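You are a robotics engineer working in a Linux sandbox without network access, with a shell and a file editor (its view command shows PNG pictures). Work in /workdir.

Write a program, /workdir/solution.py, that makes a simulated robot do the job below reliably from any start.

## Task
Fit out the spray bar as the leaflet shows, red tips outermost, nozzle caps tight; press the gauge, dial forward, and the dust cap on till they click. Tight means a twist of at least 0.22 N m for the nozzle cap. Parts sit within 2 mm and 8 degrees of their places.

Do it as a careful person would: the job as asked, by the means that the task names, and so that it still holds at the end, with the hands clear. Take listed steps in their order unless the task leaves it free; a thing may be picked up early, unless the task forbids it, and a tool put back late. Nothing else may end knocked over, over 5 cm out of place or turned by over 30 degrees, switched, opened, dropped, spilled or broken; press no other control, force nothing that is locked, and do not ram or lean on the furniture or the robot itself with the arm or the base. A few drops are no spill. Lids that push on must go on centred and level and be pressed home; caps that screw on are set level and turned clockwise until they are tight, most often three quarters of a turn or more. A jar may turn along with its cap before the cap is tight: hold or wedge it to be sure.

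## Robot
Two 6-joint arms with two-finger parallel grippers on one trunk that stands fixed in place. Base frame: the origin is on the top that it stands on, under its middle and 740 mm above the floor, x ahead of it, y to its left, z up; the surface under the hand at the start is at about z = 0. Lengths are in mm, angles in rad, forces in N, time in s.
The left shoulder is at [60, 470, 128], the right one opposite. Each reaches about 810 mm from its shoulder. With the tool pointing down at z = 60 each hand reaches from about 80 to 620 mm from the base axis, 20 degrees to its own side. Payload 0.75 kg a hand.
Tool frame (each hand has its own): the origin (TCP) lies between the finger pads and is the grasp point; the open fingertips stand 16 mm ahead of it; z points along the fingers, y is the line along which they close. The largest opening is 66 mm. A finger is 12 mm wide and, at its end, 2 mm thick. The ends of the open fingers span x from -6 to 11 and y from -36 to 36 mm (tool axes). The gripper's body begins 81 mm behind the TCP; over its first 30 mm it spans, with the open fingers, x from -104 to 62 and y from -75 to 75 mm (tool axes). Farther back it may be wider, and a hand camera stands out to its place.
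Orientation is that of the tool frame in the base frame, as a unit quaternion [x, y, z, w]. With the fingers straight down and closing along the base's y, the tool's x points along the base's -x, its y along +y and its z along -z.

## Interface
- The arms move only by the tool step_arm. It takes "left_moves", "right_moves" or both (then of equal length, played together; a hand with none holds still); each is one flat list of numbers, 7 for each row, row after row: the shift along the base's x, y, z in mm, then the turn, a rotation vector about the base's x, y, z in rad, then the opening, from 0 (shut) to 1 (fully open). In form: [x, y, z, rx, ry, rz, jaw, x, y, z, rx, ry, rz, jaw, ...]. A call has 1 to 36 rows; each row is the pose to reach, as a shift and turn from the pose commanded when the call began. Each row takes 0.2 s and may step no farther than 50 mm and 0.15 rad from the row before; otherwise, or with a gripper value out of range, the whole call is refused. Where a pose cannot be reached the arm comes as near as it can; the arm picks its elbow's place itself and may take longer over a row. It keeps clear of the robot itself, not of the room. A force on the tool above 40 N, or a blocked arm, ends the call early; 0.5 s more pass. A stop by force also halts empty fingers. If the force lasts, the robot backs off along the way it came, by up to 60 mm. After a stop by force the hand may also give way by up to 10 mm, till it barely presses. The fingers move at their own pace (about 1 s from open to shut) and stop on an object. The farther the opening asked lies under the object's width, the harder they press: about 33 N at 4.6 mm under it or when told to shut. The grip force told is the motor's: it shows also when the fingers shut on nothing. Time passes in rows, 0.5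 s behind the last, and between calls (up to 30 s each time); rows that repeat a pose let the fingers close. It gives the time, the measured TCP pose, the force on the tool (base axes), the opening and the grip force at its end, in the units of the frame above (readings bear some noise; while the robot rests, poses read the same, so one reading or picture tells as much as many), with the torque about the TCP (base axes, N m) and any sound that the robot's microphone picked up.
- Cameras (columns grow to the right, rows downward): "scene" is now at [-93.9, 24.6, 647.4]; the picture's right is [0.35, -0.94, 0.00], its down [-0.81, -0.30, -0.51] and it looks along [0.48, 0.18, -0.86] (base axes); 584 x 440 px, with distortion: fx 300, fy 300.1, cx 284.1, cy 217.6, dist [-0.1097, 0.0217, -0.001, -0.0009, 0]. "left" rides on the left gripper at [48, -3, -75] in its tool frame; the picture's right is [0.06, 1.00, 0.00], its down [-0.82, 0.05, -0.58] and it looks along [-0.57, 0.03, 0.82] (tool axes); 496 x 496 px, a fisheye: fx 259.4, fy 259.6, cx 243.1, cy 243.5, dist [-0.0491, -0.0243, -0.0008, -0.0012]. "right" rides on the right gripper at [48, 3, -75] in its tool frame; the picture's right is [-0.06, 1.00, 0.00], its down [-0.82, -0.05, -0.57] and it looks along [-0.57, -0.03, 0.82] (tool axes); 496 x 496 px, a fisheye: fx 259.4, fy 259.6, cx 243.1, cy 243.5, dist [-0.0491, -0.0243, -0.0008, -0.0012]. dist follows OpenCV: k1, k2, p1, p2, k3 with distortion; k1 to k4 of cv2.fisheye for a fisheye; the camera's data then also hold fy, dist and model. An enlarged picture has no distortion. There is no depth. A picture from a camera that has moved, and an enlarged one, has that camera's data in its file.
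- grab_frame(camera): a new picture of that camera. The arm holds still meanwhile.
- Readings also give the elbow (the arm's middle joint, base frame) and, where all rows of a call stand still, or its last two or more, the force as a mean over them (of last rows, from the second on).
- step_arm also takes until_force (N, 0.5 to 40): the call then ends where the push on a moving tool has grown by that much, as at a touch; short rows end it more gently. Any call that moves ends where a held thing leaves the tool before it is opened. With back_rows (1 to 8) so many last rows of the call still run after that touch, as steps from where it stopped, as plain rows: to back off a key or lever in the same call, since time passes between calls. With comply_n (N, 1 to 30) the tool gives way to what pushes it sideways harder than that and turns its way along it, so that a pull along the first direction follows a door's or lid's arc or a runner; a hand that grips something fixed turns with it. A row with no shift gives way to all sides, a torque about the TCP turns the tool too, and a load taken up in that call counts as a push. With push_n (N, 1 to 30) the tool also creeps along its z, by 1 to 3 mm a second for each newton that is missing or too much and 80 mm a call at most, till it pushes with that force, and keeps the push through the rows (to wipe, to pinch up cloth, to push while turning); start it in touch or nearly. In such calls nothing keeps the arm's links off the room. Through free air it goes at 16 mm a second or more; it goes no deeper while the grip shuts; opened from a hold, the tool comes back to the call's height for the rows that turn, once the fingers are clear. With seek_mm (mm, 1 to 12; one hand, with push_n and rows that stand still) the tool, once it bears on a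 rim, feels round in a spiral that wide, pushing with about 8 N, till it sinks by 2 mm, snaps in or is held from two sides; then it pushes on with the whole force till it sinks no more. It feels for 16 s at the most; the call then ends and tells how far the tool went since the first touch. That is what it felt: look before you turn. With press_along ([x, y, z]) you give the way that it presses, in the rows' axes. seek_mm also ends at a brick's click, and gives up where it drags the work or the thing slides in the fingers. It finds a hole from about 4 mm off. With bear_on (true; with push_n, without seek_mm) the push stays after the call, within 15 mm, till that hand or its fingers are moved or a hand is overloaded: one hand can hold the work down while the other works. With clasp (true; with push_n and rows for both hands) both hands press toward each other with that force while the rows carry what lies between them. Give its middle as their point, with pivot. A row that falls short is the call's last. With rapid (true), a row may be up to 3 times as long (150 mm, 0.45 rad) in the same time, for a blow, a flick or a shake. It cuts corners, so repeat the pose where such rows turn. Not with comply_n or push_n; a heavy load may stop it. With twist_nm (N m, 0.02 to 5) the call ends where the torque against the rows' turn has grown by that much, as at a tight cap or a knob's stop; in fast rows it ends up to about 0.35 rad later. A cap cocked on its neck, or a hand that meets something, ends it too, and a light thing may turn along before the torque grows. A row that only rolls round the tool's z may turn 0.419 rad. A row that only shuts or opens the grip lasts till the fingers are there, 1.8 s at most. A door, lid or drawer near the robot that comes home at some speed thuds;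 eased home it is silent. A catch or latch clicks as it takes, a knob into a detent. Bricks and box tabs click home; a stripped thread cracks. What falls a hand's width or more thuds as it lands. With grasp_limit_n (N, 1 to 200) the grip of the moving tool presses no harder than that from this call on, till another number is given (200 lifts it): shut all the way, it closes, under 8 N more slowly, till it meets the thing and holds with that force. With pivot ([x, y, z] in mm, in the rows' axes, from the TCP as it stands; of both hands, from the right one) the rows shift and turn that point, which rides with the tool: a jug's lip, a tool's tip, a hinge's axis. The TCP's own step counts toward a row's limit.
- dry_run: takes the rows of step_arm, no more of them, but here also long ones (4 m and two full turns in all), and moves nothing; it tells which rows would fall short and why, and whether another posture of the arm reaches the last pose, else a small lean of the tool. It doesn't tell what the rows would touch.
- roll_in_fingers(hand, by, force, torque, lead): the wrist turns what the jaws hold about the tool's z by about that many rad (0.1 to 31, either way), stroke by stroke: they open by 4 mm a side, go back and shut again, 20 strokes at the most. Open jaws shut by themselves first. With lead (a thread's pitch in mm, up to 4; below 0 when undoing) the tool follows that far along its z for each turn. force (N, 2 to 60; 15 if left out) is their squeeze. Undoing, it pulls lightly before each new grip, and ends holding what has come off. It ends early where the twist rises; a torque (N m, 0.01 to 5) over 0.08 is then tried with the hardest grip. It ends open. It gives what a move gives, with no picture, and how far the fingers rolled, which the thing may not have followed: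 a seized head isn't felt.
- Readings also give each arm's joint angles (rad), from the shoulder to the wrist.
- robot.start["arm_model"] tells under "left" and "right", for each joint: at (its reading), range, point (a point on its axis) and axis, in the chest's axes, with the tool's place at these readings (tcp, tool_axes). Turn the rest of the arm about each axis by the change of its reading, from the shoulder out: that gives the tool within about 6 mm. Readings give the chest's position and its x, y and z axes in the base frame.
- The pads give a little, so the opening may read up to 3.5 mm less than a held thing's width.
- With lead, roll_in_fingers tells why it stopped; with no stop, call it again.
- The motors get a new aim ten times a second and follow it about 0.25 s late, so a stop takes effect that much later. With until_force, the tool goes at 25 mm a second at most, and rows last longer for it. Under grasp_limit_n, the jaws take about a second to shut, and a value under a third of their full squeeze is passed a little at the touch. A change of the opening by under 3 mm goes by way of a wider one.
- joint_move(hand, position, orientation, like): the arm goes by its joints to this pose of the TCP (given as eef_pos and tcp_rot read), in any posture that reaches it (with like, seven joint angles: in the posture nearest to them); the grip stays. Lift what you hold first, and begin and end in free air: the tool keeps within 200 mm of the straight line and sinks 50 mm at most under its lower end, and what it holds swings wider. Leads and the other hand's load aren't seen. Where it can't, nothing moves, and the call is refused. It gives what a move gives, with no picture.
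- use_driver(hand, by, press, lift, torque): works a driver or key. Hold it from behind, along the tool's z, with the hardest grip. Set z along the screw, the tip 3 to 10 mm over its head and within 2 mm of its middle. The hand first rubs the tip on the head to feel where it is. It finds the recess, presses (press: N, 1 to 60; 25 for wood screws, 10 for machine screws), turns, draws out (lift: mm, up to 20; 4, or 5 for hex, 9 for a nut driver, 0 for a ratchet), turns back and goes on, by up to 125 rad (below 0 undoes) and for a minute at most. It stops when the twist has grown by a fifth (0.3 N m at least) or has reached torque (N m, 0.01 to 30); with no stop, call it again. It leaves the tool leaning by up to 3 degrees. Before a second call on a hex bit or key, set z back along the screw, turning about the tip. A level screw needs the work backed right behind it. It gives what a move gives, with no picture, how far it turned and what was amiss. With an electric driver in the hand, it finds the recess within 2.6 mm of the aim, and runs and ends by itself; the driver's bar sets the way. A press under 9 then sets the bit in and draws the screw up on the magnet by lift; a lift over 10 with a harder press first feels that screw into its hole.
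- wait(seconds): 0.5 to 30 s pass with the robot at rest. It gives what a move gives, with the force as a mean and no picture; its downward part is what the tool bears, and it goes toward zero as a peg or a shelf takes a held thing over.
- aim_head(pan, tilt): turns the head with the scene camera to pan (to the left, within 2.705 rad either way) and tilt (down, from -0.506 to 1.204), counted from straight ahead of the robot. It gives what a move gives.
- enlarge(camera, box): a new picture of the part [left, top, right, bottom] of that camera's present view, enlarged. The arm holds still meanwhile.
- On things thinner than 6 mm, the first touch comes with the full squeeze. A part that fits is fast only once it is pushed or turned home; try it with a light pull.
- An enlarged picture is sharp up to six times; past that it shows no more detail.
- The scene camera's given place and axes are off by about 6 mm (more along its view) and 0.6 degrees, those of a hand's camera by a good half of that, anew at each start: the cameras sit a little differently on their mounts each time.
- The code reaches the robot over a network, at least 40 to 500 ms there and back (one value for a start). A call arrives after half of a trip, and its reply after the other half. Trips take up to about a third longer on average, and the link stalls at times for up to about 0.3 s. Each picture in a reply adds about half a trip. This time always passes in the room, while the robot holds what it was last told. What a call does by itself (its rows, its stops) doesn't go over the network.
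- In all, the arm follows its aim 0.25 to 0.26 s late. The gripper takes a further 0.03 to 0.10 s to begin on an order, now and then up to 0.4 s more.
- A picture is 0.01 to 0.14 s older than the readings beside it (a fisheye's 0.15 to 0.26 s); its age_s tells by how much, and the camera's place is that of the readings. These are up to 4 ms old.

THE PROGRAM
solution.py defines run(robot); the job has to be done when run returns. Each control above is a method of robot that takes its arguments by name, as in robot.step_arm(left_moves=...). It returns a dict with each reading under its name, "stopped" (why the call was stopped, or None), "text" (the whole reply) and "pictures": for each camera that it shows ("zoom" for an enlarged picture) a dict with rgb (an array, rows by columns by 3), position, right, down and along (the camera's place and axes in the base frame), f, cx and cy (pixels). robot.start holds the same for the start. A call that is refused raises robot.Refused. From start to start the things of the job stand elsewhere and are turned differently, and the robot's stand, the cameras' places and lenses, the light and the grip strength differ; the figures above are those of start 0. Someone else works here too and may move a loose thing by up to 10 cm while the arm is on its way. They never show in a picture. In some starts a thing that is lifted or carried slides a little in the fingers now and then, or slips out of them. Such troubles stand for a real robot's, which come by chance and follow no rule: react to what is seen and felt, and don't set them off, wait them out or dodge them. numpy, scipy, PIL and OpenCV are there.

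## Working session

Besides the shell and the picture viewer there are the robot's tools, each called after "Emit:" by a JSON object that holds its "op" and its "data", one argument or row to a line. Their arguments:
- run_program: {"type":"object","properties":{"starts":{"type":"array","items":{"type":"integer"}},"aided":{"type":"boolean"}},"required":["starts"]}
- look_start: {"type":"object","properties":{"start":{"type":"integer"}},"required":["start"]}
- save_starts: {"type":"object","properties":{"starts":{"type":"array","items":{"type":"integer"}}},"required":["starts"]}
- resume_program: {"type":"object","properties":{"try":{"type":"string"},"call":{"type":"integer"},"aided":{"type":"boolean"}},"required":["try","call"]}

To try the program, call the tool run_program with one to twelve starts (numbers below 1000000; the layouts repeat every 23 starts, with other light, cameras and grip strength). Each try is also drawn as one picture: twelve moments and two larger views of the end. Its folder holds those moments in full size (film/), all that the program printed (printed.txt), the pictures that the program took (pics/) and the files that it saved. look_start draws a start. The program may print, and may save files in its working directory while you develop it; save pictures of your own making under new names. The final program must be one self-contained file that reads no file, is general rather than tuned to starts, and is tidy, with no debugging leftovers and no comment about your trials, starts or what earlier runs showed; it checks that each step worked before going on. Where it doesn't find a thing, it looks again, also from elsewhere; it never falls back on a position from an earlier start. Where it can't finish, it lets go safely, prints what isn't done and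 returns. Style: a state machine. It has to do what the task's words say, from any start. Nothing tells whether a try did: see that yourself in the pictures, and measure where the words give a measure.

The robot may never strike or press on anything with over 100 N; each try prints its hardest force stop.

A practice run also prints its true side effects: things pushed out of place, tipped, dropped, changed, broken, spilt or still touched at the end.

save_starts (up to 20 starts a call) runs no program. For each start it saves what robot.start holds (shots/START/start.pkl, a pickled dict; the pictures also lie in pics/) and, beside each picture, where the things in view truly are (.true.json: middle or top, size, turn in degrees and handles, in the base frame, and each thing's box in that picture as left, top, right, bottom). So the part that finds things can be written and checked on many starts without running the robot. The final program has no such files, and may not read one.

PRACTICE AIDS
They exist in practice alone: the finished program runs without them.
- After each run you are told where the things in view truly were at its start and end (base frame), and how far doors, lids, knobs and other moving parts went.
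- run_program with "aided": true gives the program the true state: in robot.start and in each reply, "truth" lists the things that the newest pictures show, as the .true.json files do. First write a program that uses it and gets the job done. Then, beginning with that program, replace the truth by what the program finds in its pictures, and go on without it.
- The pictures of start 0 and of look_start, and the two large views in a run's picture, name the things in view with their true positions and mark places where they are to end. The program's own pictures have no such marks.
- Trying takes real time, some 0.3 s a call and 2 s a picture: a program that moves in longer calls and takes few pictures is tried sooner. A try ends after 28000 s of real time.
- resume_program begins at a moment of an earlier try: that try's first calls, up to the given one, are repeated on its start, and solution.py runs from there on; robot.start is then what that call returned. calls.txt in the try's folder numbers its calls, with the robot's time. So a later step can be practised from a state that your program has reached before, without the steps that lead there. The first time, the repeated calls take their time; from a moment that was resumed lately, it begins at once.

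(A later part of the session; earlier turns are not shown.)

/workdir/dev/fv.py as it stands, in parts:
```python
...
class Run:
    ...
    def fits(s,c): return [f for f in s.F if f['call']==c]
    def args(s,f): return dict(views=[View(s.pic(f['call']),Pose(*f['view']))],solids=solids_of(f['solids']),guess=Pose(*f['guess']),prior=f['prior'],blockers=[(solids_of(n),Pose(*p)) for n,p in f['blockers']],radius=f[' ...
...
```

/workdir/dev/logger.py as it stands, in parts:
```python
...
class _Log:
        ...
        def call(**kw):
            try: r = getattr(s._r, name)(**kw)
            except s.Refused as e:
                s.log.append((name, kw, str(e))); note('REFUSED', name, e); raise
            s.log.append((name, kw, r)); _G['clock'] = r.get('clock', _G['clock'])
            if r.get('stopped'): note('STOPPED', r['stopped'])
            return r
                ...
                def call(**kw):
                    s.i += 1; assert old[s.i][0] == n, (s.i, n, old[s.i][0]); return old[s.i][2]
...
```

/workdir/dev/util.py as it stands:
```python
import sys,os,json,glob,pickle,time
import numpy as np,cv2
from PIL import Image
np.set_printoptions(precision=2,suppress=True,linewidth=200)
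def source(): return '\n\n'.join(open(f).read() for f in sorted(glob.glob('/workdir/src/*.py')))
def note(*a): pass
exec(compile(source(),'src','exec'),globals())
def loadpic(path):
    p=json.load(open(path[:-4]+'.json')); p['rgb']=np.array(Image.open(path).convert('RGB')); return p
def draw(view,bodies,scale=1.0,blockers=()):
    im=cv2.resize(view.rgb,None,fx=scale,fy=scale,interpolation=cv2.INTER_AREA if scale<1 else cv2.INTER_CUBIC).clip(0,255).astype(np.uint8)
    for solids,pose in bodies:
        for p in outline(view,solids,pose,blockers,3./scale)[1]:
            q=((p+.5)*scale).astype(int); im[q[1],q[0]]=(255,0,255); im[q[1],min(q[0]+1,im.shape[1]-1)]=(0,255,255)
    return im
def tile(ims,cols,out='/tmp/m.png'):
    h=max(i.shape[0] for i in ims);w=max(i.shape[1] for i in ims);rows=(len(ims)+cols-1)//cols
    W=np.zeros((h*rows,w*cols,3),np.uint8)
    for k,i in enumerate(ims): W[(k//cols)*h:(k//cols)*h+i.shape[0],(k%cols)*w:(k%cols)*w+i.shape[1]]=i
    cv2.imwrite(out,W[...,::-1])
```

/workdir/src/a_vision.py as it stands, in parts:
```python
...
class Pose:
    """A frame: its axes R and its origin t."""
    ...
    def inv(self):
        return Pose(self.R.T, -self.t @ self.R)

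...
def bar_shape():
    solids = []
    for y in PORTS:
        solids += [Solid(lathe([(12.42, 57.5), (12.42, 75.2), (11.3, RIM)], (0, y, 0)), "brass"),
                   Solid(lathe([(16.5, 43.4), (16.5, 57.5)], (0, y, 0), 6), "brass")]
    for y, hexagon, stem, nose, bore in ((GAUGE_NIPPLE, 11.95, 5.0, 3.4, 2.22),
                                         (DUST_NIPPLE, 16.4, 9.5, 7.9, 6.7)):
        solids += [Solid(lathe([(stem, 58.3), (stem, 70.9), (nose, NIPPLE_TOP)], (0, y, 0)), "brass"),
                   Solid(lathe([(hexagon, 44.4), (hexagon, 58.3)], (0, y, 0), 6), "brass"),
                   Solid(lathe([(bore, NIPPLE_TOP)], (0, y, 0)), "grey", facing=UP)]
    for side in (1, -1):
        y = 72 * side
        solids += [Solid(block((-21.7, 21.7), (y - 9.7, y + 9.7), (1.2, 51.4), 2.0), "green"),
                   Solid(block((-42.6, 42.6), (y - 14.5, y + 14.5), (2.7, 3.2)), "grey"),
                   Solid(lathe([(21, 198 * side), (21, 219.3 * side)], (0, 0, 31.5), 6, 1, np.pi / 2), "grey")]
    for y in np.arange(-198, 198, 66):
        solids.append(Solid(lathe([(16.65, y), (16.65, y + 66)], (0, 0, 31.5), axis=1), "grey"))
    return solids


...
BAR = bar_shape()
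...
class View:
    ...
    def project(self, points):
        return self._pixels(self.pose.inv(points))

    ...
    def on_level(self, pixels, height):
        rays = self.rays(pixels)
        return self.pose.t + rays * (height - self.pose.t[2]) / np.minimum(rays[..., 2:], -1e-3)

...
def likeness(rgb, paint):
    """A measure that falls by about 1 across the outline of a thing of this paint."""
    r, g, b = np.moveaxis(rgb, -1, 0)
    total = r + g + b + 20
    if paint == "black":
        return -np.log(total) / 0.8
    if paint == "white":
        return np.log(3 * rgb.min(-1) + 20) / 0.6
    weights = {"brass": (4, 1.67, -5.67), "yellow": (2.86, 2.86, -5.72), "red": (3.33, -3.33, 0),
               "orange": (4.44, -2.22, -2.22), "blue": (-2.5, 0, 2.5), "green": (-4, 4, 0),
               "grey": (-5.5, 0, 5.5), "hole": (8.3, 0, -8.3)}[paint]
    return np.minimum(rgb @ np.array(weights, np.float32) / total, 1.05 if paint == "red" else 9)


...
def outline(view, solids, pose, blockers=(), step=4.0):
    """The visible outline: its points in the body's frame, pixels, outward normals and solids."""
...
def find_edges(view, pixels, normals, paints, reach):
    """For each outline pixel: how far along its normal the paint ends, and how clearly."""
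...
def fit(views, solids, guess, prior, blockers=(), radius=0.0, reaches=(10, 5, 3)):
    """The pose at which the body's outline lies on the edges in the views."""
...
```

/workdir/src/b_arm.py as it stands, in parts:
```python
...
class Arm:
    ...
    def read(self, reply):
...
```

View /tmp/m.png

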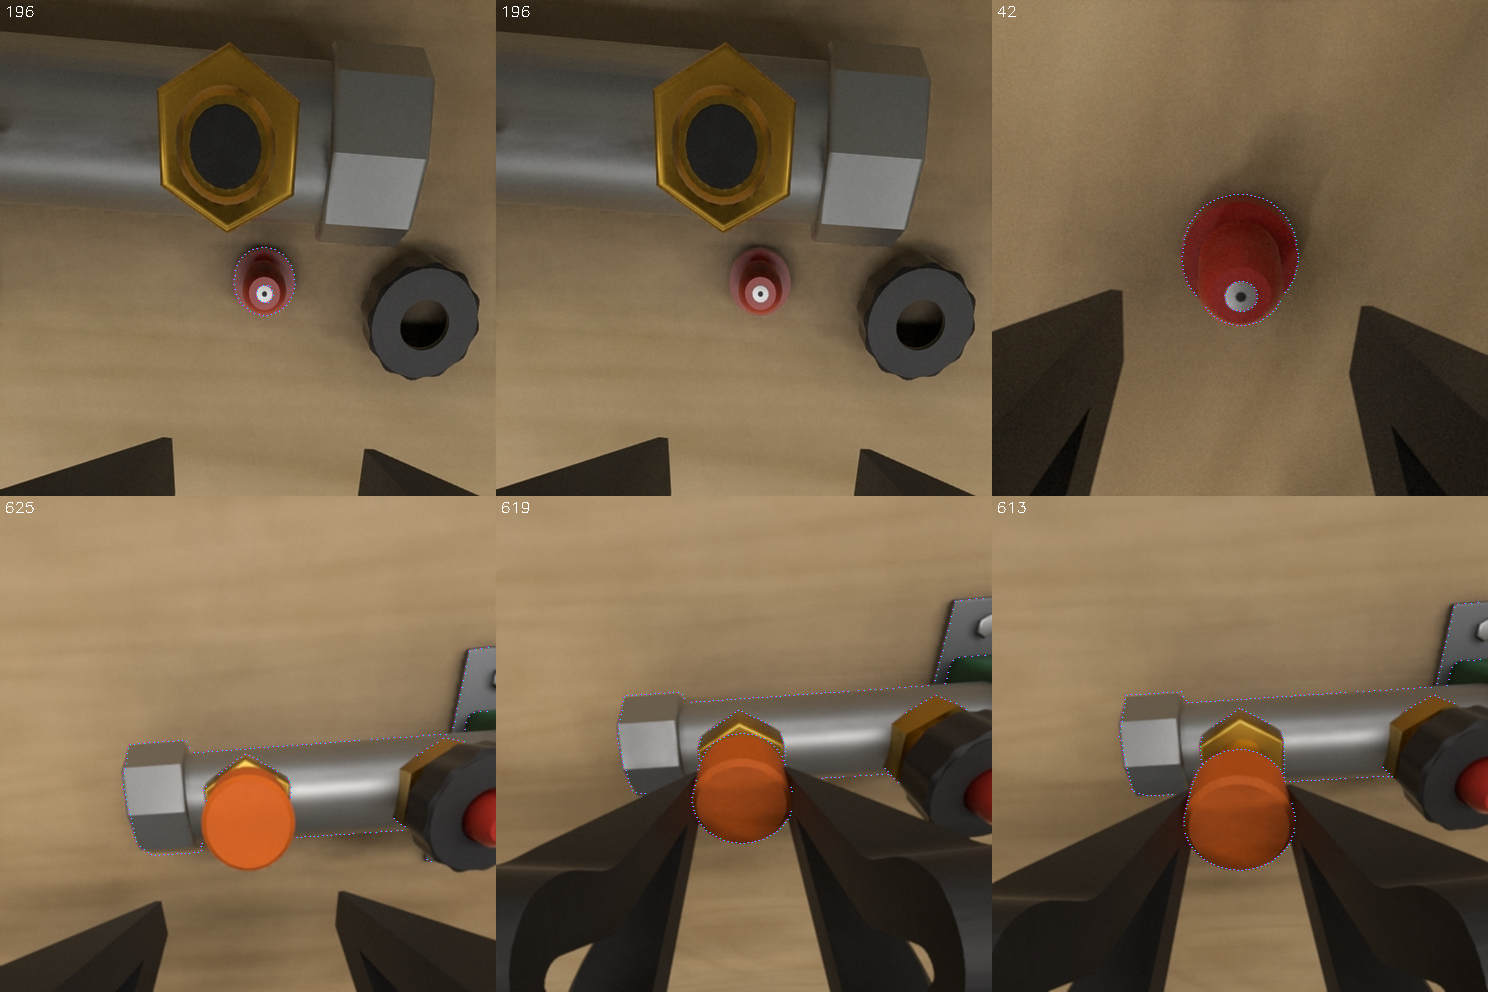

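```bash
cd /workdir && awk '/STATE choose nozzle/{n++} n>=7' runs/015_start15/dev.txt | cut -c1-190 | head -64 | grep -v "STATE \(inspect\|grasp\|offer\|withdraw\)"; grep -h STOPPED runs/015*/dev.txt | grep -v "torque grew" | cut -c1-250
```

```text
549   886 STATE choose nozzle cap
550   886 plan right [ 335.58 -354.49    0.  ] 13.87 0.00 30.00
552   890 part [ 339.84 -354.91    1.71] [ 4.26 -0.41  1.71] [ 0.31 31.51] 0.95 121
554   892 part [ 340.03 -355.14    1.62] [ 0.19 -0.24 -0.09] [ 0.26 61.4 ] 0.80 202
560   900 grasp miss [-0.92 -0.54 -0.49 -0.    0.01  0.  ]
561   901 opening 34.00 32.80
564   906 held [ 0.17 -0.03 20.93] [-0.05 -0.59  0.14] 0.94 143
564   906 bar [0.06 0.02 0.44] [-0.02 -0.03 -0.06] 0.69 257
564   906 offset [  2.89  -1.09 120.61] [-1.47 -0.07 45.17]
564   906 STATE insert nozzle cap
568   910 held [ 0.19 -0.05 21.  ] [0.07 0.15 0.06] 0.95 126
568   910 bar [ 0.22  0.2  -0.14] [0.04 0.11 0.06] 0.65 196
568   910 offset [-0.2  -0.18 83.  ] [ 0.09  0.24 44.71]
570   912 held [ 0.2  -0.08 20.97] [ 0.43 -0.07  0.24] 0.79 97
570   912 bar [-0.11 -0.24 -0.17] [ 0.02  0.01 -0.05] 0.68 188
570   912 offset [-0.15  0.05 69.6 ] [ 0.08  0.16 44.4 ]
570   912 STATE screw nozzle cap
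571   916 stroke -2.00 0.13 34.00 [-0.47 -0.23 78.17]
574   919 bar [-0.62 -0.45  0.15] [ 0.06 -0.03  0.4 ] 0.75 250
580   926 stroke -0.01 0.14 33.70 [-1.08 -2.1  72.25]
583   928 bar [-0.27  0.29  0.14] [-0.02 -0.02 -0.27] 0.81 292
587   933 stroke 0.00 0.08 33.70 [ 0.21  0.08 69.48]
590   936 bar [-0.07  0.08 -0.19] [-0.09  0.07  0.33] 0.78 288
595   942 stroke 0.00 0.01 33.70 [ 0.14  0.1  68.63]
598   944 bar [ 0.12 -0.1   0.04] [0.04 0.07 0.03] 0.78 284
603   951 stroke 0.00 0.00 33.70 [-0.58 -1.13 70.94]
606   953 bar [-0.32  0.04  0.1 ] [-0.05  0.06  0.2 ] 0.78 281
609   957 stroke 0.00 0.01 33.70 [ 0.17 -0.56 70.49]
612   960 bar [ 0.08 -0.15  0.08] [ 0.06 -0.07  0.11] 0.78 282
615   964 stroke 0.00 -0.04 33.70 [ 0.53  0.96 70.38]
618   966 bar [-0.1   0.03  0.05] [-0.   -0.01 -0.03] 0.77 280
621   970 stroke 0.00 -0.01 34.00 [ 0.98  1.81 70.49]
624   972 bar [ 0.21  0.05 -0.21] [-0.01  0.58 -0.16] 0.67 249
628   977 stroke 0.00 0.05 33.70 [ 1.49  2.85 71.65]
631   979 bar [-0.09 -0.09  0.07] [ 0.14 -0.29 -0.03] 0.75 265
636   986 stroke 0.00 -0.01 33.70 [-0.33 -0.19 72.42]
639   989 bar [-0.28  0.07  0.04] [-0.09 -0.1   0.09] 0.79 290
641   992 TROUBLE it does not come tight
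641   992 STATE recover nozzle cap
644   999 STATE choose nozzle cap
645   999 TROUBLE none is to be seen
645   999 STATE recover nozzle cap
648  1004 STATE choose nozzle cap
649  1004 TROUBLE none is to be seen
649  1004 STATE recover nozzle cap
652  1009 STATE choose nozzle cap
653  1009 TROUBLE none is to be seen
653  1009 STATE recover nozzle cap
656  1014 STATE choose nozzle cap
657  1014 TROUBLE none is to be seen
657  1014 STATE recover nozzle cap
660  1019 STATE choose nozzle cap
661  1019 TROUBLE none is to be seen
661  1019 STATE recover nozzle cap
664  1024 STATE choose nozzle cap
503   807 STOPPED stopped in row 22 (left hand): the force on the tool passed its limit at 40 N (the readings are from after the stop); the commanded pose is now the measured one
```

```bash
cd /workdir && cat > dev/sum.py <<'E'
import sys,re,glob
# one line per pick
for d in sys.argv[1:]:
    print(d)
    row=''
    for l in open(d+'/dev.txt'):
        w=l.split()
        if len(w)<3: continue
        nums=re.findall(r'-?\d+\.\d*',l[10:]); f=[float(x) for x in nums]
        if w[2]=='STATE' and w[3]=='choose':
            if row: print(row)
            row='%4s %4s %-4s'%(w[0],w[1],w[4][:4]); first=True; n=0
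        elif w[2]=='plan': row+=' %s m%.0f l%.1f y%.0f'%(w[3][0],f[3],f[4],f[5])
        elif w[2]=='part': row+=' z%.1f(%.2f)'%(f[2],f[8])
        elif w[2]=='grasp' : row+=' miss%.1f'%f[2]
        elif w[2]=='opening': row+=' o%.1f'%f[0]
        elif w[2]=='held' and first: row+=' h%.1f,%.1f'%(f[0],f[2]); first=False
        elif w[2]=='ferry': row+=' FERRY'
        elif w[2]=='offset' and f[2]<95: row+=' |%.1f@%.1f'%((f[0]**2+f[1]**2)**.5,f[2])
        elif w[2]=='stroke': row+=' s%.1f'%f[0]
        elif w[2]=='torque': row+=' t%.2f'%f[0]
        elif w[2]=='pressed': row+=' p'+w[3]+w[4][:4]
        elif w[2]=='check': row+=' CHK %.1f@%.1f l%.0f(%.2f)'%((f[0]**2+f[1]**2)**.5,f[2],f[3],f[5])
        elif w[2]=='RETRY': row+=' RETRY'
        elif w[2]=='TROUBLE': row+=' !!'+' '.join(w[3:])[:60]
    print(row)
E
python3 dev/sum.py runs/015_start{0,5,15,19} | grep -v "none is\|not where" | grep -i "red\|yell\|runs"
```

```text
runs/015_start0
  39   59 red  l m14 l0.0 y-60 z-0.9(1.00) z0.9(0.85) miss-0.6 o11.9 h3.2,24.4 |0.4@83.3 |0.9@73.8 CHK 1.1@2.2 l1(0.89)
  83  128 yell l m12 l0.0 y30 z-1.0(1.00) z1.2(0.99) miss-5.0 o11.8 h1.1,29.5 |0.7@82.7 |0.6@72.8 CHK 0.5@0.4 l1(0.79)
 137  211 yell r m14 l0.0 y60 z1.3(0.98) z2.5(1.00) miss0.3 o11.8 FERRY h2.9,24.8
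 159  247 yell l m14 l0.0 y-75 z-1.4(1.00) z1.2(1.00) miss-0.9 o11.6 h3.2,25.4 |0.6@82.6 |0.8@73.4 CHK 0.8@0.8 l1(0.78)
 213  330 red  l m14 l0.0 y-90 z-0.1(1.00) z0.8(0.88) miss0.5 o11.9 h2.3,23.8 |0.3@80.3 |0.6@75.1 CHK 0.5@2.1 l2(0.75)
runs/015_start5
  37   45 red  l m14 l0.0 y-75 z-1.9(1.00) z-1.5(0.89) miss1.3 o17.9 !!the fingers missed it
  47   61 red  l m14 l0.0 y-75 z-1.8(1.00) z-1.3(0.94) miss0.6 o11.7 h2.7,23.3 |0.7@82.8 |0.4@73.9 CHK 1.0@1.5 l0(0.73)
  97  122 yell l m13 l0.0 y-30 z-1.1(0.98) z-0.4(0.95) miss1.6 o12.1 h1.2,21.5 |1.0@84.8 |0.9@74.4 CHK 0.9@1.9 l2(0.92)
 140  176 yell r m13 l0.0 y15 z-0.7(1.00) z0.5(0.93) miss-0.3 o11.7 FERRY h2.0,24.9
 159  205 yell l m14 l0.0 y-75 z-2.0(1.00) z-0.1(0.97) miss-0.6 o11.7 h3.3,25.0 |0.9@83.1 |0.4@73.9 CHK 0.2@2.9 l2(0.83)
runs/015_start15
  42   56 red  l m14 l0.0 y-75 z-0.4(1.00) z0.3(0.92) miss1.5 o11.8 h1.0,20.5 |1.0@82.7 |0.7@74.1 CHK 0.6@2.8 l3(0.78)
  89  123 yell r m14 l0.0 y75 z-0.0(1.00) z1.9(0.99) miss-0.5 o11.8 FERRY h3.9,25.9
 108  153 yell l m14 l0.0 y-90 z-0.6(1.00) z1.0(0.99) miss1.3 o11.8 h3.3,23.5 |0.8@82.7 |2.0@73.4 CHK 0.8@2.2 l2(0.92)
 156  221 yell r m14 l0.0 y75 z-0.6(1.00) z1.7(0.97) miss0.1 o11.8 FERRY h2.3,24.7
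 179  256 yell l m14 l0.0 y-90 z-1.0(1.00) z1.0(0.99) miss-0.8 o11.8 h3.2,25.4 |0.7@81.2 |0.4@74.5 CHK 0.4@0.8 l1(0.78)
 251  362 red  r m8 l0.0 y-0 z0.2(0.95) z-3.2(0.65) miss0.5 o11.8 h5.0,20.4 |1.3@81.1 |0.2@83.9 |0.7@75.8 |1.1@74.8 CHK 1.0@1.5 l2(0.83)
runs/015_start19
  38   62 red  l m14 l0.0 y-75 z-2.0(1.00) z-0.4(0.88) miss-0.1 o12.0 h3.0,24.7 |0.4@81.5 |0.5@74.5 CHK 1.0@3.2 l1(0.75)
  90  149 yell l m14 l0.0 y-75 z-1.6(1.00) z0.4(0.97) miss-0.7 o11.5 h3.8,26.1 |0.3@83.2 |0.3@73.0 CHK 0.3@0.6 l2(0.79)
 137  229 yell l m2 l0.0 y-15 z-1.3(1.00) z0.3(0.96) miss0.1 o11.8 h1.8,23.4 |0.6@85.2 |1.0@73.6 CHK 0.8@1.6 l2(0.73)
```

```bash
cd /workdir && awk '$1>=483 && $1<=520' runs/015_start15/dev.txt | cut -c1-130 | grep -v " bar \| held "; cd dev; python3 - <<'E'
from fv import *
R=Run('015_start15')
m=R.L[0][2]['arm_model']
for h in m: print(h, m[h]['at'], m[h]['range'], m[h]['axis'][-1], m[h]['tool_axes'])
for c in list(range(494,512))+list(range(569,582)):
    n,kw,r=R.L[c]
    if n=='step_arm':
        h='left' if 'left_moves' in kw else 'right'
        rows=np.array(kw[h+'_moves']).reshape(-1,7)
        print(c,len(rows),rows[-1],np.array(r[h+'_wrist_force']),np.array(r[h+'_moment']),np.array(r[h+'_eef_pos']),r[h+'_joint angles'][-1],r[h+'_opening'])
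E
```

```text
483   771 offset [  0.66  -3.76 126.63] [ 0.31 -2.48 90.19]
483   771 STATE insert nozzle cap
486   775 offset [ 0.48 -0.08 81.67] [ 0.35  0.01 90.1 ]
488   777 offset [ 0.69 -0.62 71.89] [-0.21  0.28 90.47]
490   779 offset [-0.22 -0.07 69.57] [ 0.51  1.01 88.87]
490   779 STATE screw nozzle cap
491   786 stroke 3.46 0.11 32.90 [-1.82  0.69 76.97]
503   807 STOPPED stopped in row 22 (left hand): the force on the tool passed its limit at 40 N (the readings are from after the s
503   807 stroke 2.71 -0.07 32.90 [-1.21  4.54 79.  ]
504   808 torque 0.07 32.90
505   809 torque 0.09 32.90
506   810 torque 0.13 32.90
507   811 torque 0.09 32.90
508   812 torque 0.09 32.90
509   812 torque 0.10 32.90
510   813 torque 0.08 32.90
511   814 torque 0.09 32.90
520   835 stroke 4.76 0.07 32.90 [ 2.3  -1.36 77.76]
left [0.53163, -0.18466, 0.0, 1.54811, 0.0, 1.78792, 0.52796] [[-3.05433, 3.05433], [-1.81514, 1.22173], [0.0, 0.0], [0.03491, 3.10669], [-3.05433, 3.05433], [-1.8326, 2.19911], [-3.05433, 3.05433]] [0.0084, -0.0049, 1.0] [[-1.0, 0.0029, 0.0076], [0.0029, 1.0, 0.0048], [-0.0076, 0.0049, -1.0]]
right [0.95417, 0.60807, 0.0, 0.61453, 0.0, 1.93365, 0.94946] [[-3.05433, 3.05433], [-1.81514, 1.22173], [0.0, 0.0], [0.03491, 3.10669], [-3.05433, 3.05433], [-1.8326, 2.19911], [-3.05433, 3.05433]] [-0.0085, -0.0121, -0.9999] [[-1.0, -0.0038, 0.0078], [-0.0039, 0.9999, -0.0121], [-0.0077, -0.0121, -0.9999]]
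495 4 [-1.37 -1.14 11.74 -0.06  0.01 -0.    0.79] [ 10.8 -23.1   1. ] [0.41 0.09 0.04] [298.2   5.8  85. ] 2.402 52.2
496 3 [ 0.75  4.11 -0.78  0.01 -0.01 -0.01  0.79] [ 11.1 -21.4   0.8] [0.36 0.24 0.09] [298.8  11.1  84.8] 2.396 52.2
497 2 [ -1.71   0.29 -12.59   0.01   0.01  -0.     0.79] [  8.1 -16.    2.6] [0.38 0.12 0.05] [298.2  11.5  81.4] 2.393 52.2
498 3 [ 0.96 -0.78 -8.65  0.02  0.02  0.    0.79] [-9.9 19.7 -2.9] [-0.34 -0.28  0.02] [297.4  12.3  80.7] 2.386 52.2
499 3 [ 1.81 -3.71 16.1  -0.03 -0.02  0.    0.79] [-4.3  7.4 -2.5] [ 0.13 -0.03  0.04] [300.    8.2  87.7] 2.374 52.2
500 2 [-1.42  1.67 -4.16  0.01 -0.    0.    0.79] [ 3.2 -7.7  2.1] [ 0.31  0.19 -0.04] [300.1   8.   87.8] 2.379 52.2
501 2 [ 2.33 -2.42  5.63 -0.01  0.    0.    0.79] [-6.8 13.6 -4.8] [-0.3  -0.22  0.03] [301.6   6.6  91.1] 2.377 52.2
502 1 [0. 0. 0. 0. 0. 0. 0.] [-2.8 -0.6  1.9] [0.42 0.15 0.02] [297.4   5.7  91.1] 2.381 33.3
503 35 [ 0.    0.    0.    0.16 -0.06 -4.78  0.  ] [  6.8 -13.2   7.2] [-0.21  0.06 -0.06] [298.6  13.2  90.5] -0.328 32.9
504 1 [ 0.    0.    0.    0.   -0.   -0.05  0.  ] [  6.6 -12.9   5.6] [0.32 0.23 0.08] [298.7  13.3  90.5] -0.351 32.9
505 1 [ 0.    0.    0.    0.   -0.   -0.05  0.  ] [ 3.9 -9.7  4.1] [0.43 0.07 0.09] [298.9  13.3  90.5] -0.405 32.9
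506 1 [ 0.    0.    0.    0.   -0.   -0.05  0.  ] [ 2.6 -7.8  1.6] [0.41 0.   0.13] [299.1  13.3  90.6] -0.452 32.9
507 1 [ 0.    0.    0.    0.   -0.   -0.05  0.  ] [ 2.1 -4.1  1.3] [0.2  0.   0.09] [299.3  13.2  90.4] -0.497 32.9
508 1 [ 0.    0.    0.    0.   -0.   -0.05  0.  ] [  7.6 -14.7   6.1] [0.4  0.09 0.1 ] [299.5  13.1  90.4] -0.548 32.9
509 1 [ 0.    0.    0.    0.   -0.   -0.05  0.  ] [  6.3 -11.4   5.3] [0.32 0.02 0.1 ] [299.6  13.1  90.4] -0.595 32.9
510 1 [ 0.    0.    0.    0.   -0.   -0.05  0.  ] [ 10.3 -20.    9.8] [0.43 0.17 0.1 ] [299.8  13.1  90.4] -0.644 32.9
511 1 [ 0.    0.    0.    0.   -0.   -0.05  0.  ] [-4.   7.2  0.7] [0.04 0.05 0.09] [300.2  13.1  90.7] -0.688 32.9
569 5 [ -1.79  -3.17 -40.2   -0.04   0.02  -0.     0.  ] [ 2.8  5.6 10.4] [-0.4   0.17 -0.04] [302.5 -66.8  90.7] 1.059 34.0
571 25 [ 0.    0.    0.   -0.12 -0.19 -3.45  0.  ] [ -8.4 -13.    3.4] [ 0.48 -0.03  0.12] [302.  -66.6  90.6] 3.056 34.0
572 1 [0.   0.   0.   0.   0.   0.   0.79] [-4.7 -8.1  0.3] [ 0.26 -0.04 -0.01] [302.2 -68.1  84.6] 3.061 52.2
573 2 [ 0.    0.    0.   -0.02 -0.04 -0.65  0.79] [-4.7 -7.9  1. ] [ 0.19 -0.22  0.08] [303.3 -68.8  84.5] 3.061 52.2
575 4 [-1.25  2.04  7.12  0.06 -0.01  0.    0.79] [10.4 17.  -0.9] [-0.3   0.05  0.  ] [300.6 -67.4  74.2] 3.051 52.2
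576 3 [ 0.71 -1.34 10.25  0.01 -0.01  0.01  0.79] [ 7.6 15.  -3.2] [ 0.28 -0.07 -0.07] [301.1 -68.5  85.5] 3.044 52.2
577 2 [ 0.69  1.32 -8.37 -0.01  0.   -0.    0.79] [2.8 4.5 0. ] [-0.18  0.23 -0.02] [301.7 -68.5  84.4] 3.046 52.2
578 2 [-0.69 -0.6  -0.04 -0.    0.    0.    0.79] [-3.9 -6.4 -5.2] [ 0.29 -0.1  -0.1 ] [301.  -69.5  84.4] 3.04 52.2
579 1 [0. 0. 0. 0. 0. 0. 0.] [3.5 6.3 1.3] [-0.25  0.25  0.02] [300.9 -69.3  84.6] 3.04 33.7
580 36 [ 0.    0.    0.   -0.09 -0.17 -4.9   0.  ] [-5.4 -5.3 -0.2] [ 0.05 -0.38  0.15] [300.8 -69.2  84.6] 3.053 33.7
581 1 [0.   0.   0.   0.   0.   0.   0.79] [-0.4 -1.2 -0.2] [-0.06  0.17  0.01] [300.9 -69.3  84.6] 3.053 51.8
```

```bash
cd /workdir && python3 dev/sum.py runs/015_start{0,5,15,19} | grep -v "none is\|not where" | grep -i "stra\|nozz\|runs" | sed 's/ l0.0//' | cut -c1-200; cd dev; python3 - <<'E'
from fv import *
for s in (0,5,15,19):
    R=Run('015_start%d'%s)
    print(s,set(str(r.get('heard')) for n,kw,r in R.L if isinstance(r,dict)), [ (i,r['heard']) for i,(n,kw,r) in enumerate(R.L) if r.get('heard')])
E
```

```text
runs/015_start0
  15   22 stra l m11 y-75 z5.5(0.97) z6.4(0.92) miss0.5 o17.9 h2.5,33.2 |0.1@81.7 |0.3@60.2 CHK 0.7@-0.1 l0(0.73)
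  61   92 stra l m11 y-75 z5.5(0.94) z6.3(0.93) miss1.7 o17.9 h1.9,32.6 |0.7@82.0 |0.7@60.9 CHK 0.6@0.4 l1(0.82)
 111  171 stra l m11 y-75 z6.0(0.97) z6.3(0.93) miss1.2 o17.9 h1.3,32.1 |0.5@80.7 |1.5@62.0 CHK 0.4@0.9 l0(0.74)
 185  287 stra l m11 y-75 z5.6(0.97) z6.3(0.92) miss-0.4 o17.9 h3.3,34.4 |0.8@81.1 |1.1@59.8 CHK 0.6@1.4 l1(0.76)
 235  365 nozz r m14 y75 z2.4(0.88) z2.8(0.84) miss1.6 o33.8 FERRY h-1.2,18.8
 251  395 nozz l m14 y-75 z0.3(0.95) z1.0(0.83) miss0.7 o34.0 h0.5,20.4 |0.3@83.2 |0.1@69.6 s3.1 s4.7 s4.8 s4.7 s1.8 t0.33 t0.42 t0.47 CHK 0.7@-0.0 l2(0.93)
 307  512 nozz r m14 y60 z1.9(0.91) z2.3(0.82) miss1.2 o33.8 FERRY h2.4,19.6
 327  546 nozz l m14 y-75 z0.7(0.94) z0.8(0.80) miss-0.6 o32.6 h0.3,21.8 |0.9@82.9 |0.1@69.4 s3.3 s4.8 s4.7 s4.7 s1.6 t0.22 t0.34 t0.44 CHK 0.5@-0.7 l2(0.93)
 387  667 nozz r m13 y15 z1.9(0.91) z2.3(0.79) miss1.4 o33.4 FERRY h-1.4,19.3
 405  700 nozz l m14 y-75 z0.8(0.96) z0.7(0.85) miss0.4 o33.6 h0.7,20.0 |0.2@82.4 |0.1@69.5 s3.4 s4.7 s4.8 s4.8 s1.4 t0.30 t0.35 t0.40 t0.46 CHK 0.7@-0.7 l1(0.92)
 464  822 nozz r m7 l0.3 y120 z0.6(0.94) z1.3(0.89) miss1.4 o34.0 FERRY h2.3,20.1
 484  857 nozz l m14 y-75 z0.7(0.93) z0.7(0.84) miss-0.1 o33.5 h-0.2,20.3 |0.5@81.7 |0.1@69.6 s3.5 s4.8 s4.8 s4.8 s1.4 t0.32 t0.41 t0.30 t0.25 t0.14 t0.33 t0.43 CHK 0.6@-0.1 l1(0.94)
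runs/015_start5
  15   18 stra l m11 y-60 z6.2(1.00) z5.6(0.89) miss0.8 o17.9 h1.6,34.0 |0.8@80.7 |1.1@60.5 CHK 0.8@0.7 l0(0.89)
  70   90 stra l m11 y-45 z5.7(0.99) z5.3(0.90) miss-0.2 o17.9 h3.1,35.1 |0.9@83.3 |1.2@60.8 CHK 0.7@1.8 l1(0.92)
 117  148 stra l m11 y-15 z6.6(0.94) z5.6(0.87) miss-0.3 o17.9 h2.0,33.2 |0.9@82.9 |0.5@61.0 CHK 0.9@0.5 l0(0.81)
 182  236 stra l m11 y-45 z5.5(0.97) z5.4(0.91) miss0.9 o17.9 h-0.4,32.4 |0.1@82.3 |1.1@61.9 CHK 0.9@0.5 l0(0.71)
runs/015_start15
  15   20 stra l m11 y-60 z6.8(1.00) z6.8(0.88) miss-1.0 o17.8 h1.9,34.7 |0.8@81.4 |1.0@59.2 CHK 0.6@2.3 l0(0.82)
  65   88 stra l m11 y-75 z5.8(0.97) z5.4(0.89) miss0.3 o17.8 h2.7,33.3 |0.6@81.8 |0.5@61.2 CHK 0.6@1.4 l1(0.80)
 133  190 stra l m11 y-45 z6.5(0.96) z6.3(0.91) miss0.7 o17.8 h2.3,32.6 |0.4@82.5 |0.7@61.5 CHK 0.5@1.0 l1(0.77)
 204  292 stra l m11 y-75 z6.2(0.99) z5.9(0.91) miss1.3 o17.8 FERRY h3.0,33.6
 221  319 stra r m14 y75 z2.5(0.96) z1.1(0.93) miss-1.3 o17.8 h4.6,34.7 |0.6@83.1 |0.5@63.7 CHK 0.6@0.8 l1(0.78)
 286  415 nozz r m14 y75 z2.3(0.85) z2.2(0.84) miss-0.4 o33.3 FERRY h-1.4,20.7
 305  447 nozz l m14 y-75 z0.6(0.94) z0.9(0.83) miss-1.7 o34.0 h0.2,22.2 |0.1@81.2 |0.2@69.6 s3.3 s4.8 s4.8 s4.7 s1.6 t0.27 t0.37 t0.41 t0.50 CHK 0.9@-0.3 l2(0.89)
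 368  568 nozz r m14 y30 z0.9(0.95) z0.9(0.83) miss-0.8 o32.6 FERRY h-1.8,21.6
 389  600 nozz l m14 y-75 z1.3(0.94) z1.4(0.82) miss-1.6 o33.7 h-0.7,22.0 |0.6@80.0 |0.2@69.5 s3.4 s4.8 s4.8 s4.8 s1.4 t0.31 t0.36 t0.43 CHK 0.5@-0.1 l1(0.82)
 448  718 nozz r m14 y60 z1.7(0.95) z1.6(0.82) miss-0.0 o32.6 FERRY h-0.6,19.6
 467  749 nozz l m14 y-75 z0.7(0.95) z1.1(0.83) miss0.0 o33.7 h1.1,20.0 |0.5@81.7 |0.9@71.9 |0.2@69.6 s3.5 s2.7 t0.07 t0.09 t0.13 t0.09 t0.09 t0.10 t0.08 t0.09 s4.8 s4.7 s3.0 t0.30 t0.35 t0.30 t0.31 t
 549  886 nozz r m14 y30 z1.7(0.95) z1.6(0.80) miss-0.5 o34.0 h0.2,20.9 |0.3@83.0 |0.2@69.6 s-2.0 s-0.0 s0.0 s0.0 s0.0 s0.0 s0.0 s0.0 s0.0 s0.0 !!it does not come tight
runs/015_start19
  15   24 stra l m11 y-75 z6.4(0.99) z6.4(0.91) miss0.4 o18.0 h2.8,33.6 |0.4@80.2 |0.8@60.2 CHK 0.6@2.2 l0(0.81)
  67  109 stra l m11 y-75 z5.9(1.00) z5.6(0.91) miss0.4 o18.0 h2.1,33.1 |0.5@82.4 |1.5@61.5 CHK 0.5@0.7 l0(0.76)
 114  190 stra l m11 y-75 z5.5(0.94) z5.5(0.92) miss1.1 o18.0 h1.6,33.2 |0.2@80.9 |0.4@62.9 CHK 0.7@1.6 l1(0.90)
 168  278 stra l m11 y-75 z5.9(0.97) z6.1(0.89) miss-0.5 o18.0 h3.1,35.2 |0.7@82.9 |1.0@60.5 CHK 0.4@1.9 l1(0.82)
0 {'None', 'snap'} [(566, 'snap'), (620, 'snap')]
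5 {'None'} []
15 {'None'} []
19 {'None'} []
```

```bash
cd /workdir
cd dev; python3 - <<'E'
from fv import *
R=Run('015_start0')
print(R.L[298][2]['text'][:900])
print(R.L[0][2]['truth'][:1], R.L[0][2]['truth'][12])
for s in (0,5,15,19):
    R=Run('015_start%d'%s)
    sh=np.array([(f['share'],f['count']) for f in R.F if f['solids']=='BAR'])
    print(s,np.percentile(sh[:,0],[0,2,10,50]),np.percentile(sh[:,1],[0,2,10,50]))
R=Run('015_start0')
for c in (625,613,560):
  f=[f for f in R.fits(c) if f['solids']=='BAR'][0]; a=R.args(f); v=a['views'][0]
  pts,px,nr,ow=outline(v,BAR,Pose(*f['pose']),a['blockers'])
  paints=np.array([s.paint for s in BAR])[ow]
  off,fall=find_edges(v,px,nr,paints,3)
  for o in np.unique(ow): print(c,o,BAR[o].paint,(ow==o).sum(),np.median(off[ow==o]).round(1),np.median(np.abs(off[ow==o])).round(1),np.percentile(fall[ow==o],[20,50,80]))
E
```

```text
clock: 499.5
left_eef_pos: [299.0, 254.6, 83.7]
left_tcp_rot: [0.065, 0.998, -0.002, 0.002]
left_wrist_force: [-1.9, 1.4, 0.6]
left_moment: [-0.26, -0.06, -0.3]
left_opening: 33.8
left_grip_force: 33.1
left_joint angles: [0.733, -0.005, 0.0, 2.08, 0.002, 1.061, 0.6]
left_elbow: [103.0, 431.1, 428.0]
right_eef_pos: [272.6, -442.1, 310.0]
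right_tcp_rot: [-0.017, 1.0, -0.006, 0.001]
right_wrist_force: [-0.6, -0.5, -0.2]
right_moment: [0.04, 0.01, -0.02]
right_opening: 51.5
right_grip_force: 0.0
right_joint angles: [0.141, -0.438, 0.0, 1.723, -0.012, 1.857, 0.105]
right_elbow: [-12.0, -480.0, 425.0]
left joints allow a turn about the tool's z of: [3.665, -2.443]
chest position: [0.1, 0.0, 128.0]
chest axes: [[1.0, 0.0, 0.0], [0.0, 1.0, 0.0], [0.0, 0.0, 1.0]]
head pan, tilt: [0.15, 0.949]
stopped in row 15 (left hand): the torque grew by the amount asked; the commanded pose is now the measure
[{'name': 'blue strainer', 'centre': [95.0, 313.0, 16.0], 'size': [19.0, 19.0, 22.0], 'yaw': -71.0, 'tilt': 0, 'foot_top_z': [5.0, 27.0]}] {'name': 'pressure gauge', 'centre': [435.0, 455.0, 38.0], 'size': [50.0, 25.0, 75.0], 'yaw': -81.0, 'tilt': 0, 'foot_top_z': [0.0, 75.0]}
0 [0.39 0.5  0.68 0.74] [ 65.    69.36 144.2  241.  ]
5 [0.66 0.66 0.68 0.74] [116.  129.2 210.5 261. ]
15 [0.65 0.67 0.68 0.76] [135.   140.16 184.1  254.  ]
19 [0.67 0.68 0.7  0.75] [114.  133.8 226.3 262.5]
625 7 brass 14 -0.1 0.1 [0.58 0.67 0.73]
625 12 brass 25 -0.2 0.3 [0.65 0.79 1.07]
625 17 green 6 0.1 0.1 [0.23 0.31 0.35]
625 18 grey 17 -0.0 0.1 [0.51 0.54 0.56]
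625 19 grey 51 -0.7 0.9 [0.1  0.13 0.44]
625 20 grey 51 -0.0 0.1 [0.07 0.08 0.13]
625 21 grey 22 -0.2 0.3 [0.08 0.11 0.14]
613 7 brass 15 -0.1 0.2 [0.72 0.87 0.95]
613 12 brass 33 -0.1 0.1 [0.54 0.7  1.08]
613 17 green 9 0.1 0.3 [0.24 0.31 0.37]
613 18 grey 17 0.0 0.1 [0.51 0.54 0.57]
613 19 grey 46 -0.7 1.4 [0.13 0.41 0.47]
613 20 grey 50 -0.7 0.7 [0.07 0.09 0.16]
613 21 grey 21 -0.9 0.9 [0.08 0.11 0.16]
560 1 brass 3 -0.1 0.1 [0.94 1.07 1.2 ]
560 3 brass 4 -0.4 0.4 [0.91 0.95 1.15]
560 5 brass 5 -0.1 0.1 [0.85 1.09 1.26]
560 9 brass 9 -0.2 0.4 [0.73 1.09 1.18]
560 10 grey 2 -0.4 0.4 [0.22 0.3  0.39]
560 14 green 12 0.0 0.1 [0.37 0.48 0.59]
560 15 grey 9 0.4 0.4 [0.51 0.56 0.58]
560 16 grey 12 -0.2 0.4 [0.08 0.37 0.48]
560 17 green 1 0.0 0.0 [0.4 0.4 0.4]
560 18 grey 4 0.9 1.8 [0.32 0.56 0.66]
560 22 grey 2 -1.4 1.4 [0.62 0.64 0.66]
560 23 grey 6 -0.2 0.3 [0.24 0.38 0.57]
560 24 grey 6 0.0 0.3 [0.2  0.22 0.24]
560 25 grey 15 -0.3 0.5 [0.19 0.22 0.42]
```

```bash
cd /workdir && python3 - <<'E'
import re
p='src/a_vision.py'; s=open(p).read()
s=s.replace('''    weights = {"brass": (4, 1.67, -5.67), "yellow": (2.86, 2.86, -5.72), "red": (3.33, -3.33, 0),
               "orange": (4.44, -2.22, -2.22), "blue": (-2.5, 0, 2.5), "green": (-4, 4, 0),
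               "grey": (-5.5, 0, 5.5), "hole": (8.3, 0, -8.3)}[paint]
    return np.minimum(rgb @ np.array(weights, np.float32) / total, 1.05 if paint == "red" else 9)
''','''    if paint == "red":
        return np.minimum(np.minimum(5 * (r - 2 * g + b), 8 * (r - g)) / total, 1.05)
    if paint == "pipe":
        return 5.5 * (b - r) / total - np.log(total) / 1.2
    weights = {"brass": (4, 1.67, -5.67), "yellow": (2.86, 2.86, -5.72), "orange": (4.44, -2.22, -2.22),
               "blue": (-2.5, 0, 2.5), "green": (-4, 4, 0), "grey": (-5.5, 0, 5.5), "hole": (8.3, 0, -8.3)}
    return rgb @ np.array(weights[paint], np.float32) / total
''')
s=s.replace('''(0, 0, 31.5), 6, 1, np.pi / 2), "grey")]''','''(0, 0, 31.5), 6, 1, np.pi / 2), "pipe")]''')
s=s.replace('''(0, 0, 31.5), axis=1), "grey"))''','''(0, 0, 31.5), axis=1), "pipe"))''')
open(p,'w').write(s)
E
cd dev; cat > an25.py <<'E'
from fv import *
import collections
# refit all recorded fits of given solids with the present code; compare
what=sys.argv[1]; every=int(sys.argv[2])
for d in sys.argv[3:]:
    R=Run(d); out=[]; offs=collections.defaultdict(list)
    for f in [f for f in R.F if f['solids']==what][::every]:
        a=R.args(f); m=fit(**a); old=Pose(*f['pose'])
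        v=a['views'][0]
        at=v.on_level(v.centre,70) if what=='BAR' else old.t
        out.append(np.r_[f['call'],f['share'],m.share,m.pose(old.inv(at))-at,old.t[2]])
        if what=='BAR' and v.lens is None:
            pts,px,nr,ow=outline(v,BAR,old,a['blockers'])
            paints=np.array([s.paint for s in BAR])[ow]
            off,fall=find_edges(v,px,nr,paints,5)
            scale=np.linalg.norm(old(pts)-v.pose.t,axis=1)/v.f[0]
            for o in np.unique(ow): offs[(BAR[o].paint,len(BAR[o].corners))]+=list((off*scale)[(ow==o)&(fall>.3)])
    out=np.array(out)
    if what=='BAR':
        print(d,'share',np.percentile(out[:,1],[0,10,50]),np.percentile(out[:,2],[0,10,50]),'shift mean',out[:,3:6].mean(0),'max',np.abs(out[:,3:6]).max(0))
        print({k:np.percentile(v,[10,50,90]) for k,v in offs.items()})
    else: print(d); print(out)
E
python3 an25.py BAR 3 015_start0 015_start15 015_start19; python3 an25.py "red tip" 1 015_start19 015_start15 | cut -c1-100 | head -50
```

```text
015_start0 share [0.39 0.67 0.74] [0.46 0.58 0.69] shift mean [0.01 0.   0.05] max [0.33 0.1  0.99]
{('brass', 144): array([-0.8 , -0.11,  0.13]), ('brass', 12): array([-0.25, -0.01,  0.08]), ('grey', 48): array([-0.12, -0.04,  0.04]), ('green', 24): array([-0.22,  0.01,  0.32]), ('grey', 8): array([-0.2 , -0.05,  0.29]), ('pipe', 12): array([-1.02, -0.3 ,  0.96]), ('pipe', 96): array([-1.22, -0.61,  0.86])}
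015_start15 share [0.65 0.68 0.76] [0.54 0.63 0.68] shift mean [-0.04  0.06  0.04] max [0.43 1.28 1.11]
{('brass', 144): array([-0.86, -0.1 ,  0.15]), ('brass', 12): array([-0.28, -0.01,  0.08]), ('grey', 48): array([-0.12, -0.02,  0.99]), ('green', 24): array([-0.21,  0.01,  0.26]), ('grey', 8): array([-0.22, -0.05,  0.33]), ('pipe', 12): array([-2.03, -0.42,  1.28]), ('pipe', 96): array([-1.13, -0.67,  0.45])}
015_start19 share [0.67 0.7  0.75] [0.63 0.63 0.68] shift mean [-0.01 -0.01  0.  ] max [0.22 0.05 0.2 ]
{('brass', 144): array([-1.02, -0.24,  0.13]), ('brass', 12): array([-0.3 , -0.02,  0.06]), ('grey', 48): array([-0.15, -0.08,  0.03]), ('green', 24): array([-0.22, -0.01,  0.2 ]), ('grey', 8): array([-0.19, -0.05,  0.23]), ('pipe', 12): array([-2.42, -0.71,  0.49]), ('pipe', 96): array([-0.92, -0.7 , -0.05])}
015_start19
[[ 41.     1.     1.    -0.02   0.07   0.19  -1.99]
 [ 43.     0.88   0.93   0.    -0.01  -0.02  -0.38]
 [ 52.     0.96   0.96   0.    -0.    -0.01 136.12]
 [ 59.     1.     1.    -0.03  -0.01   0.03  82.06]
 [ 61.     0.92   0.88   0.03  -0.08   0.01  74.49]
 [ 66.     0.75   0.76  -0.02  -0.06   0.2   77.51]
 [196.     0.54   1.    -0.07  -0.06   0.05  -0.9 ]
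 [204.     0.48   1.    -0.13  -0.11   0.04  -1.08]
 [212.     0.49   1.    -0.34  -0.08  -0.73  -0.84]
 [220.     0.45   0.98  -0.09  -0.04  -0.02  -1.01]
 [228.     0.43   1.    -0.16  -0.06  -0.38  -0.63]
 [236.     0.44   0.98  -0.14  -0.09   0.08  -1.07]
 [244.     0.47   1.    -0.06  -0.05   0.15  -0.99]
 [252.     0.48   1.    -0.11  -0.08   0.01  -0.91]
 [260.     0.45   1.    -0.13  -0.1    0.1   -0.76]
 [268.     0.43   1.    -0.26  -0.09  -0.59  -1.09]]
015_start15
[[ 45.     1.     1.    -0.01   0.06   0.18  -0.44]
 [ 47.     0.92   0.94  -0.    -0.01  -0.01   0.29]
 [ 54.     0.98   0.98   0.01   0.    -0.04 137.42]
 [ 57.     1.     1.    -0.03  -0.     0.05  83.01]
 [ 59.     0.95   0.95   0.04  -0.01  -0.02  73.93]
 [ 64.     0.78   0.82  -1.42  -0.99   0.81  77.11]
 [254.     0.95   0.96  -0.05   0.     0.17   0.2 ]
 [258.     0.65   0.67   0.23   0.     0.33  -3.24]
 [267.     1.     1.    -0.02  -0.     0.02 124.15]
 [273.     1.     0.92  -0.02  -0.     0.02  81.19]
 [276.     1.     1.    -0.02   0.     0.05  83.93]
 [278.     0.88   0.89  -1.73   0.39   1.45  75.69]
 [280.     0.96   0.93  -1.41  -0.47   1.08  74.88]
 [285.     0.83   0.78   0.02   0.02  -0.24  75.8 ]]
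```

```bash
cd /workdir && python3 - <<'E'
p='src/a_vision.py'; s=open(p).read()
s=s.replace('''    if paint == "pipe":
        return 5.5 * (b - r) / total - np.log(total) / 1.2
''','').replace('"pipe"','"grey"')
open(p,'w').write(s)
E
cd dev; cat > an26.py <<'E'
from fv import *
# refit and show zoomed: an26.py what RUN call...
what=sys.argv[1]; ims=[]
for a in sys.argv[2:]:
    if 'start' in a: R=Run(a); continue
    f=max([f for f in R.fits(int(a)) if f['solids']==what],key=lambda f:f['share']*f['count']); A=R.args(f); m=fit(**A); v=A['views'][0]
    c=v.project(m.pose([0,0,8])).astype(int); S=4
    for pose in (Pose(*f['pose']),m.pose):
        im=draw(v,[(A['solids'],pose)],S,A['blockers'])
        ims.append(np.pad(im,((300,300),(300,300),(0,0)))[c[1]*S+300-190:c[1]*S+300+190,c[0]*S+300-190:c[0]*S+300+190])
tile(ims,4)
E
python3 an26.py "red tip" 015_start15 280 64 258 015_start0 229
```

```text
(no output)
```

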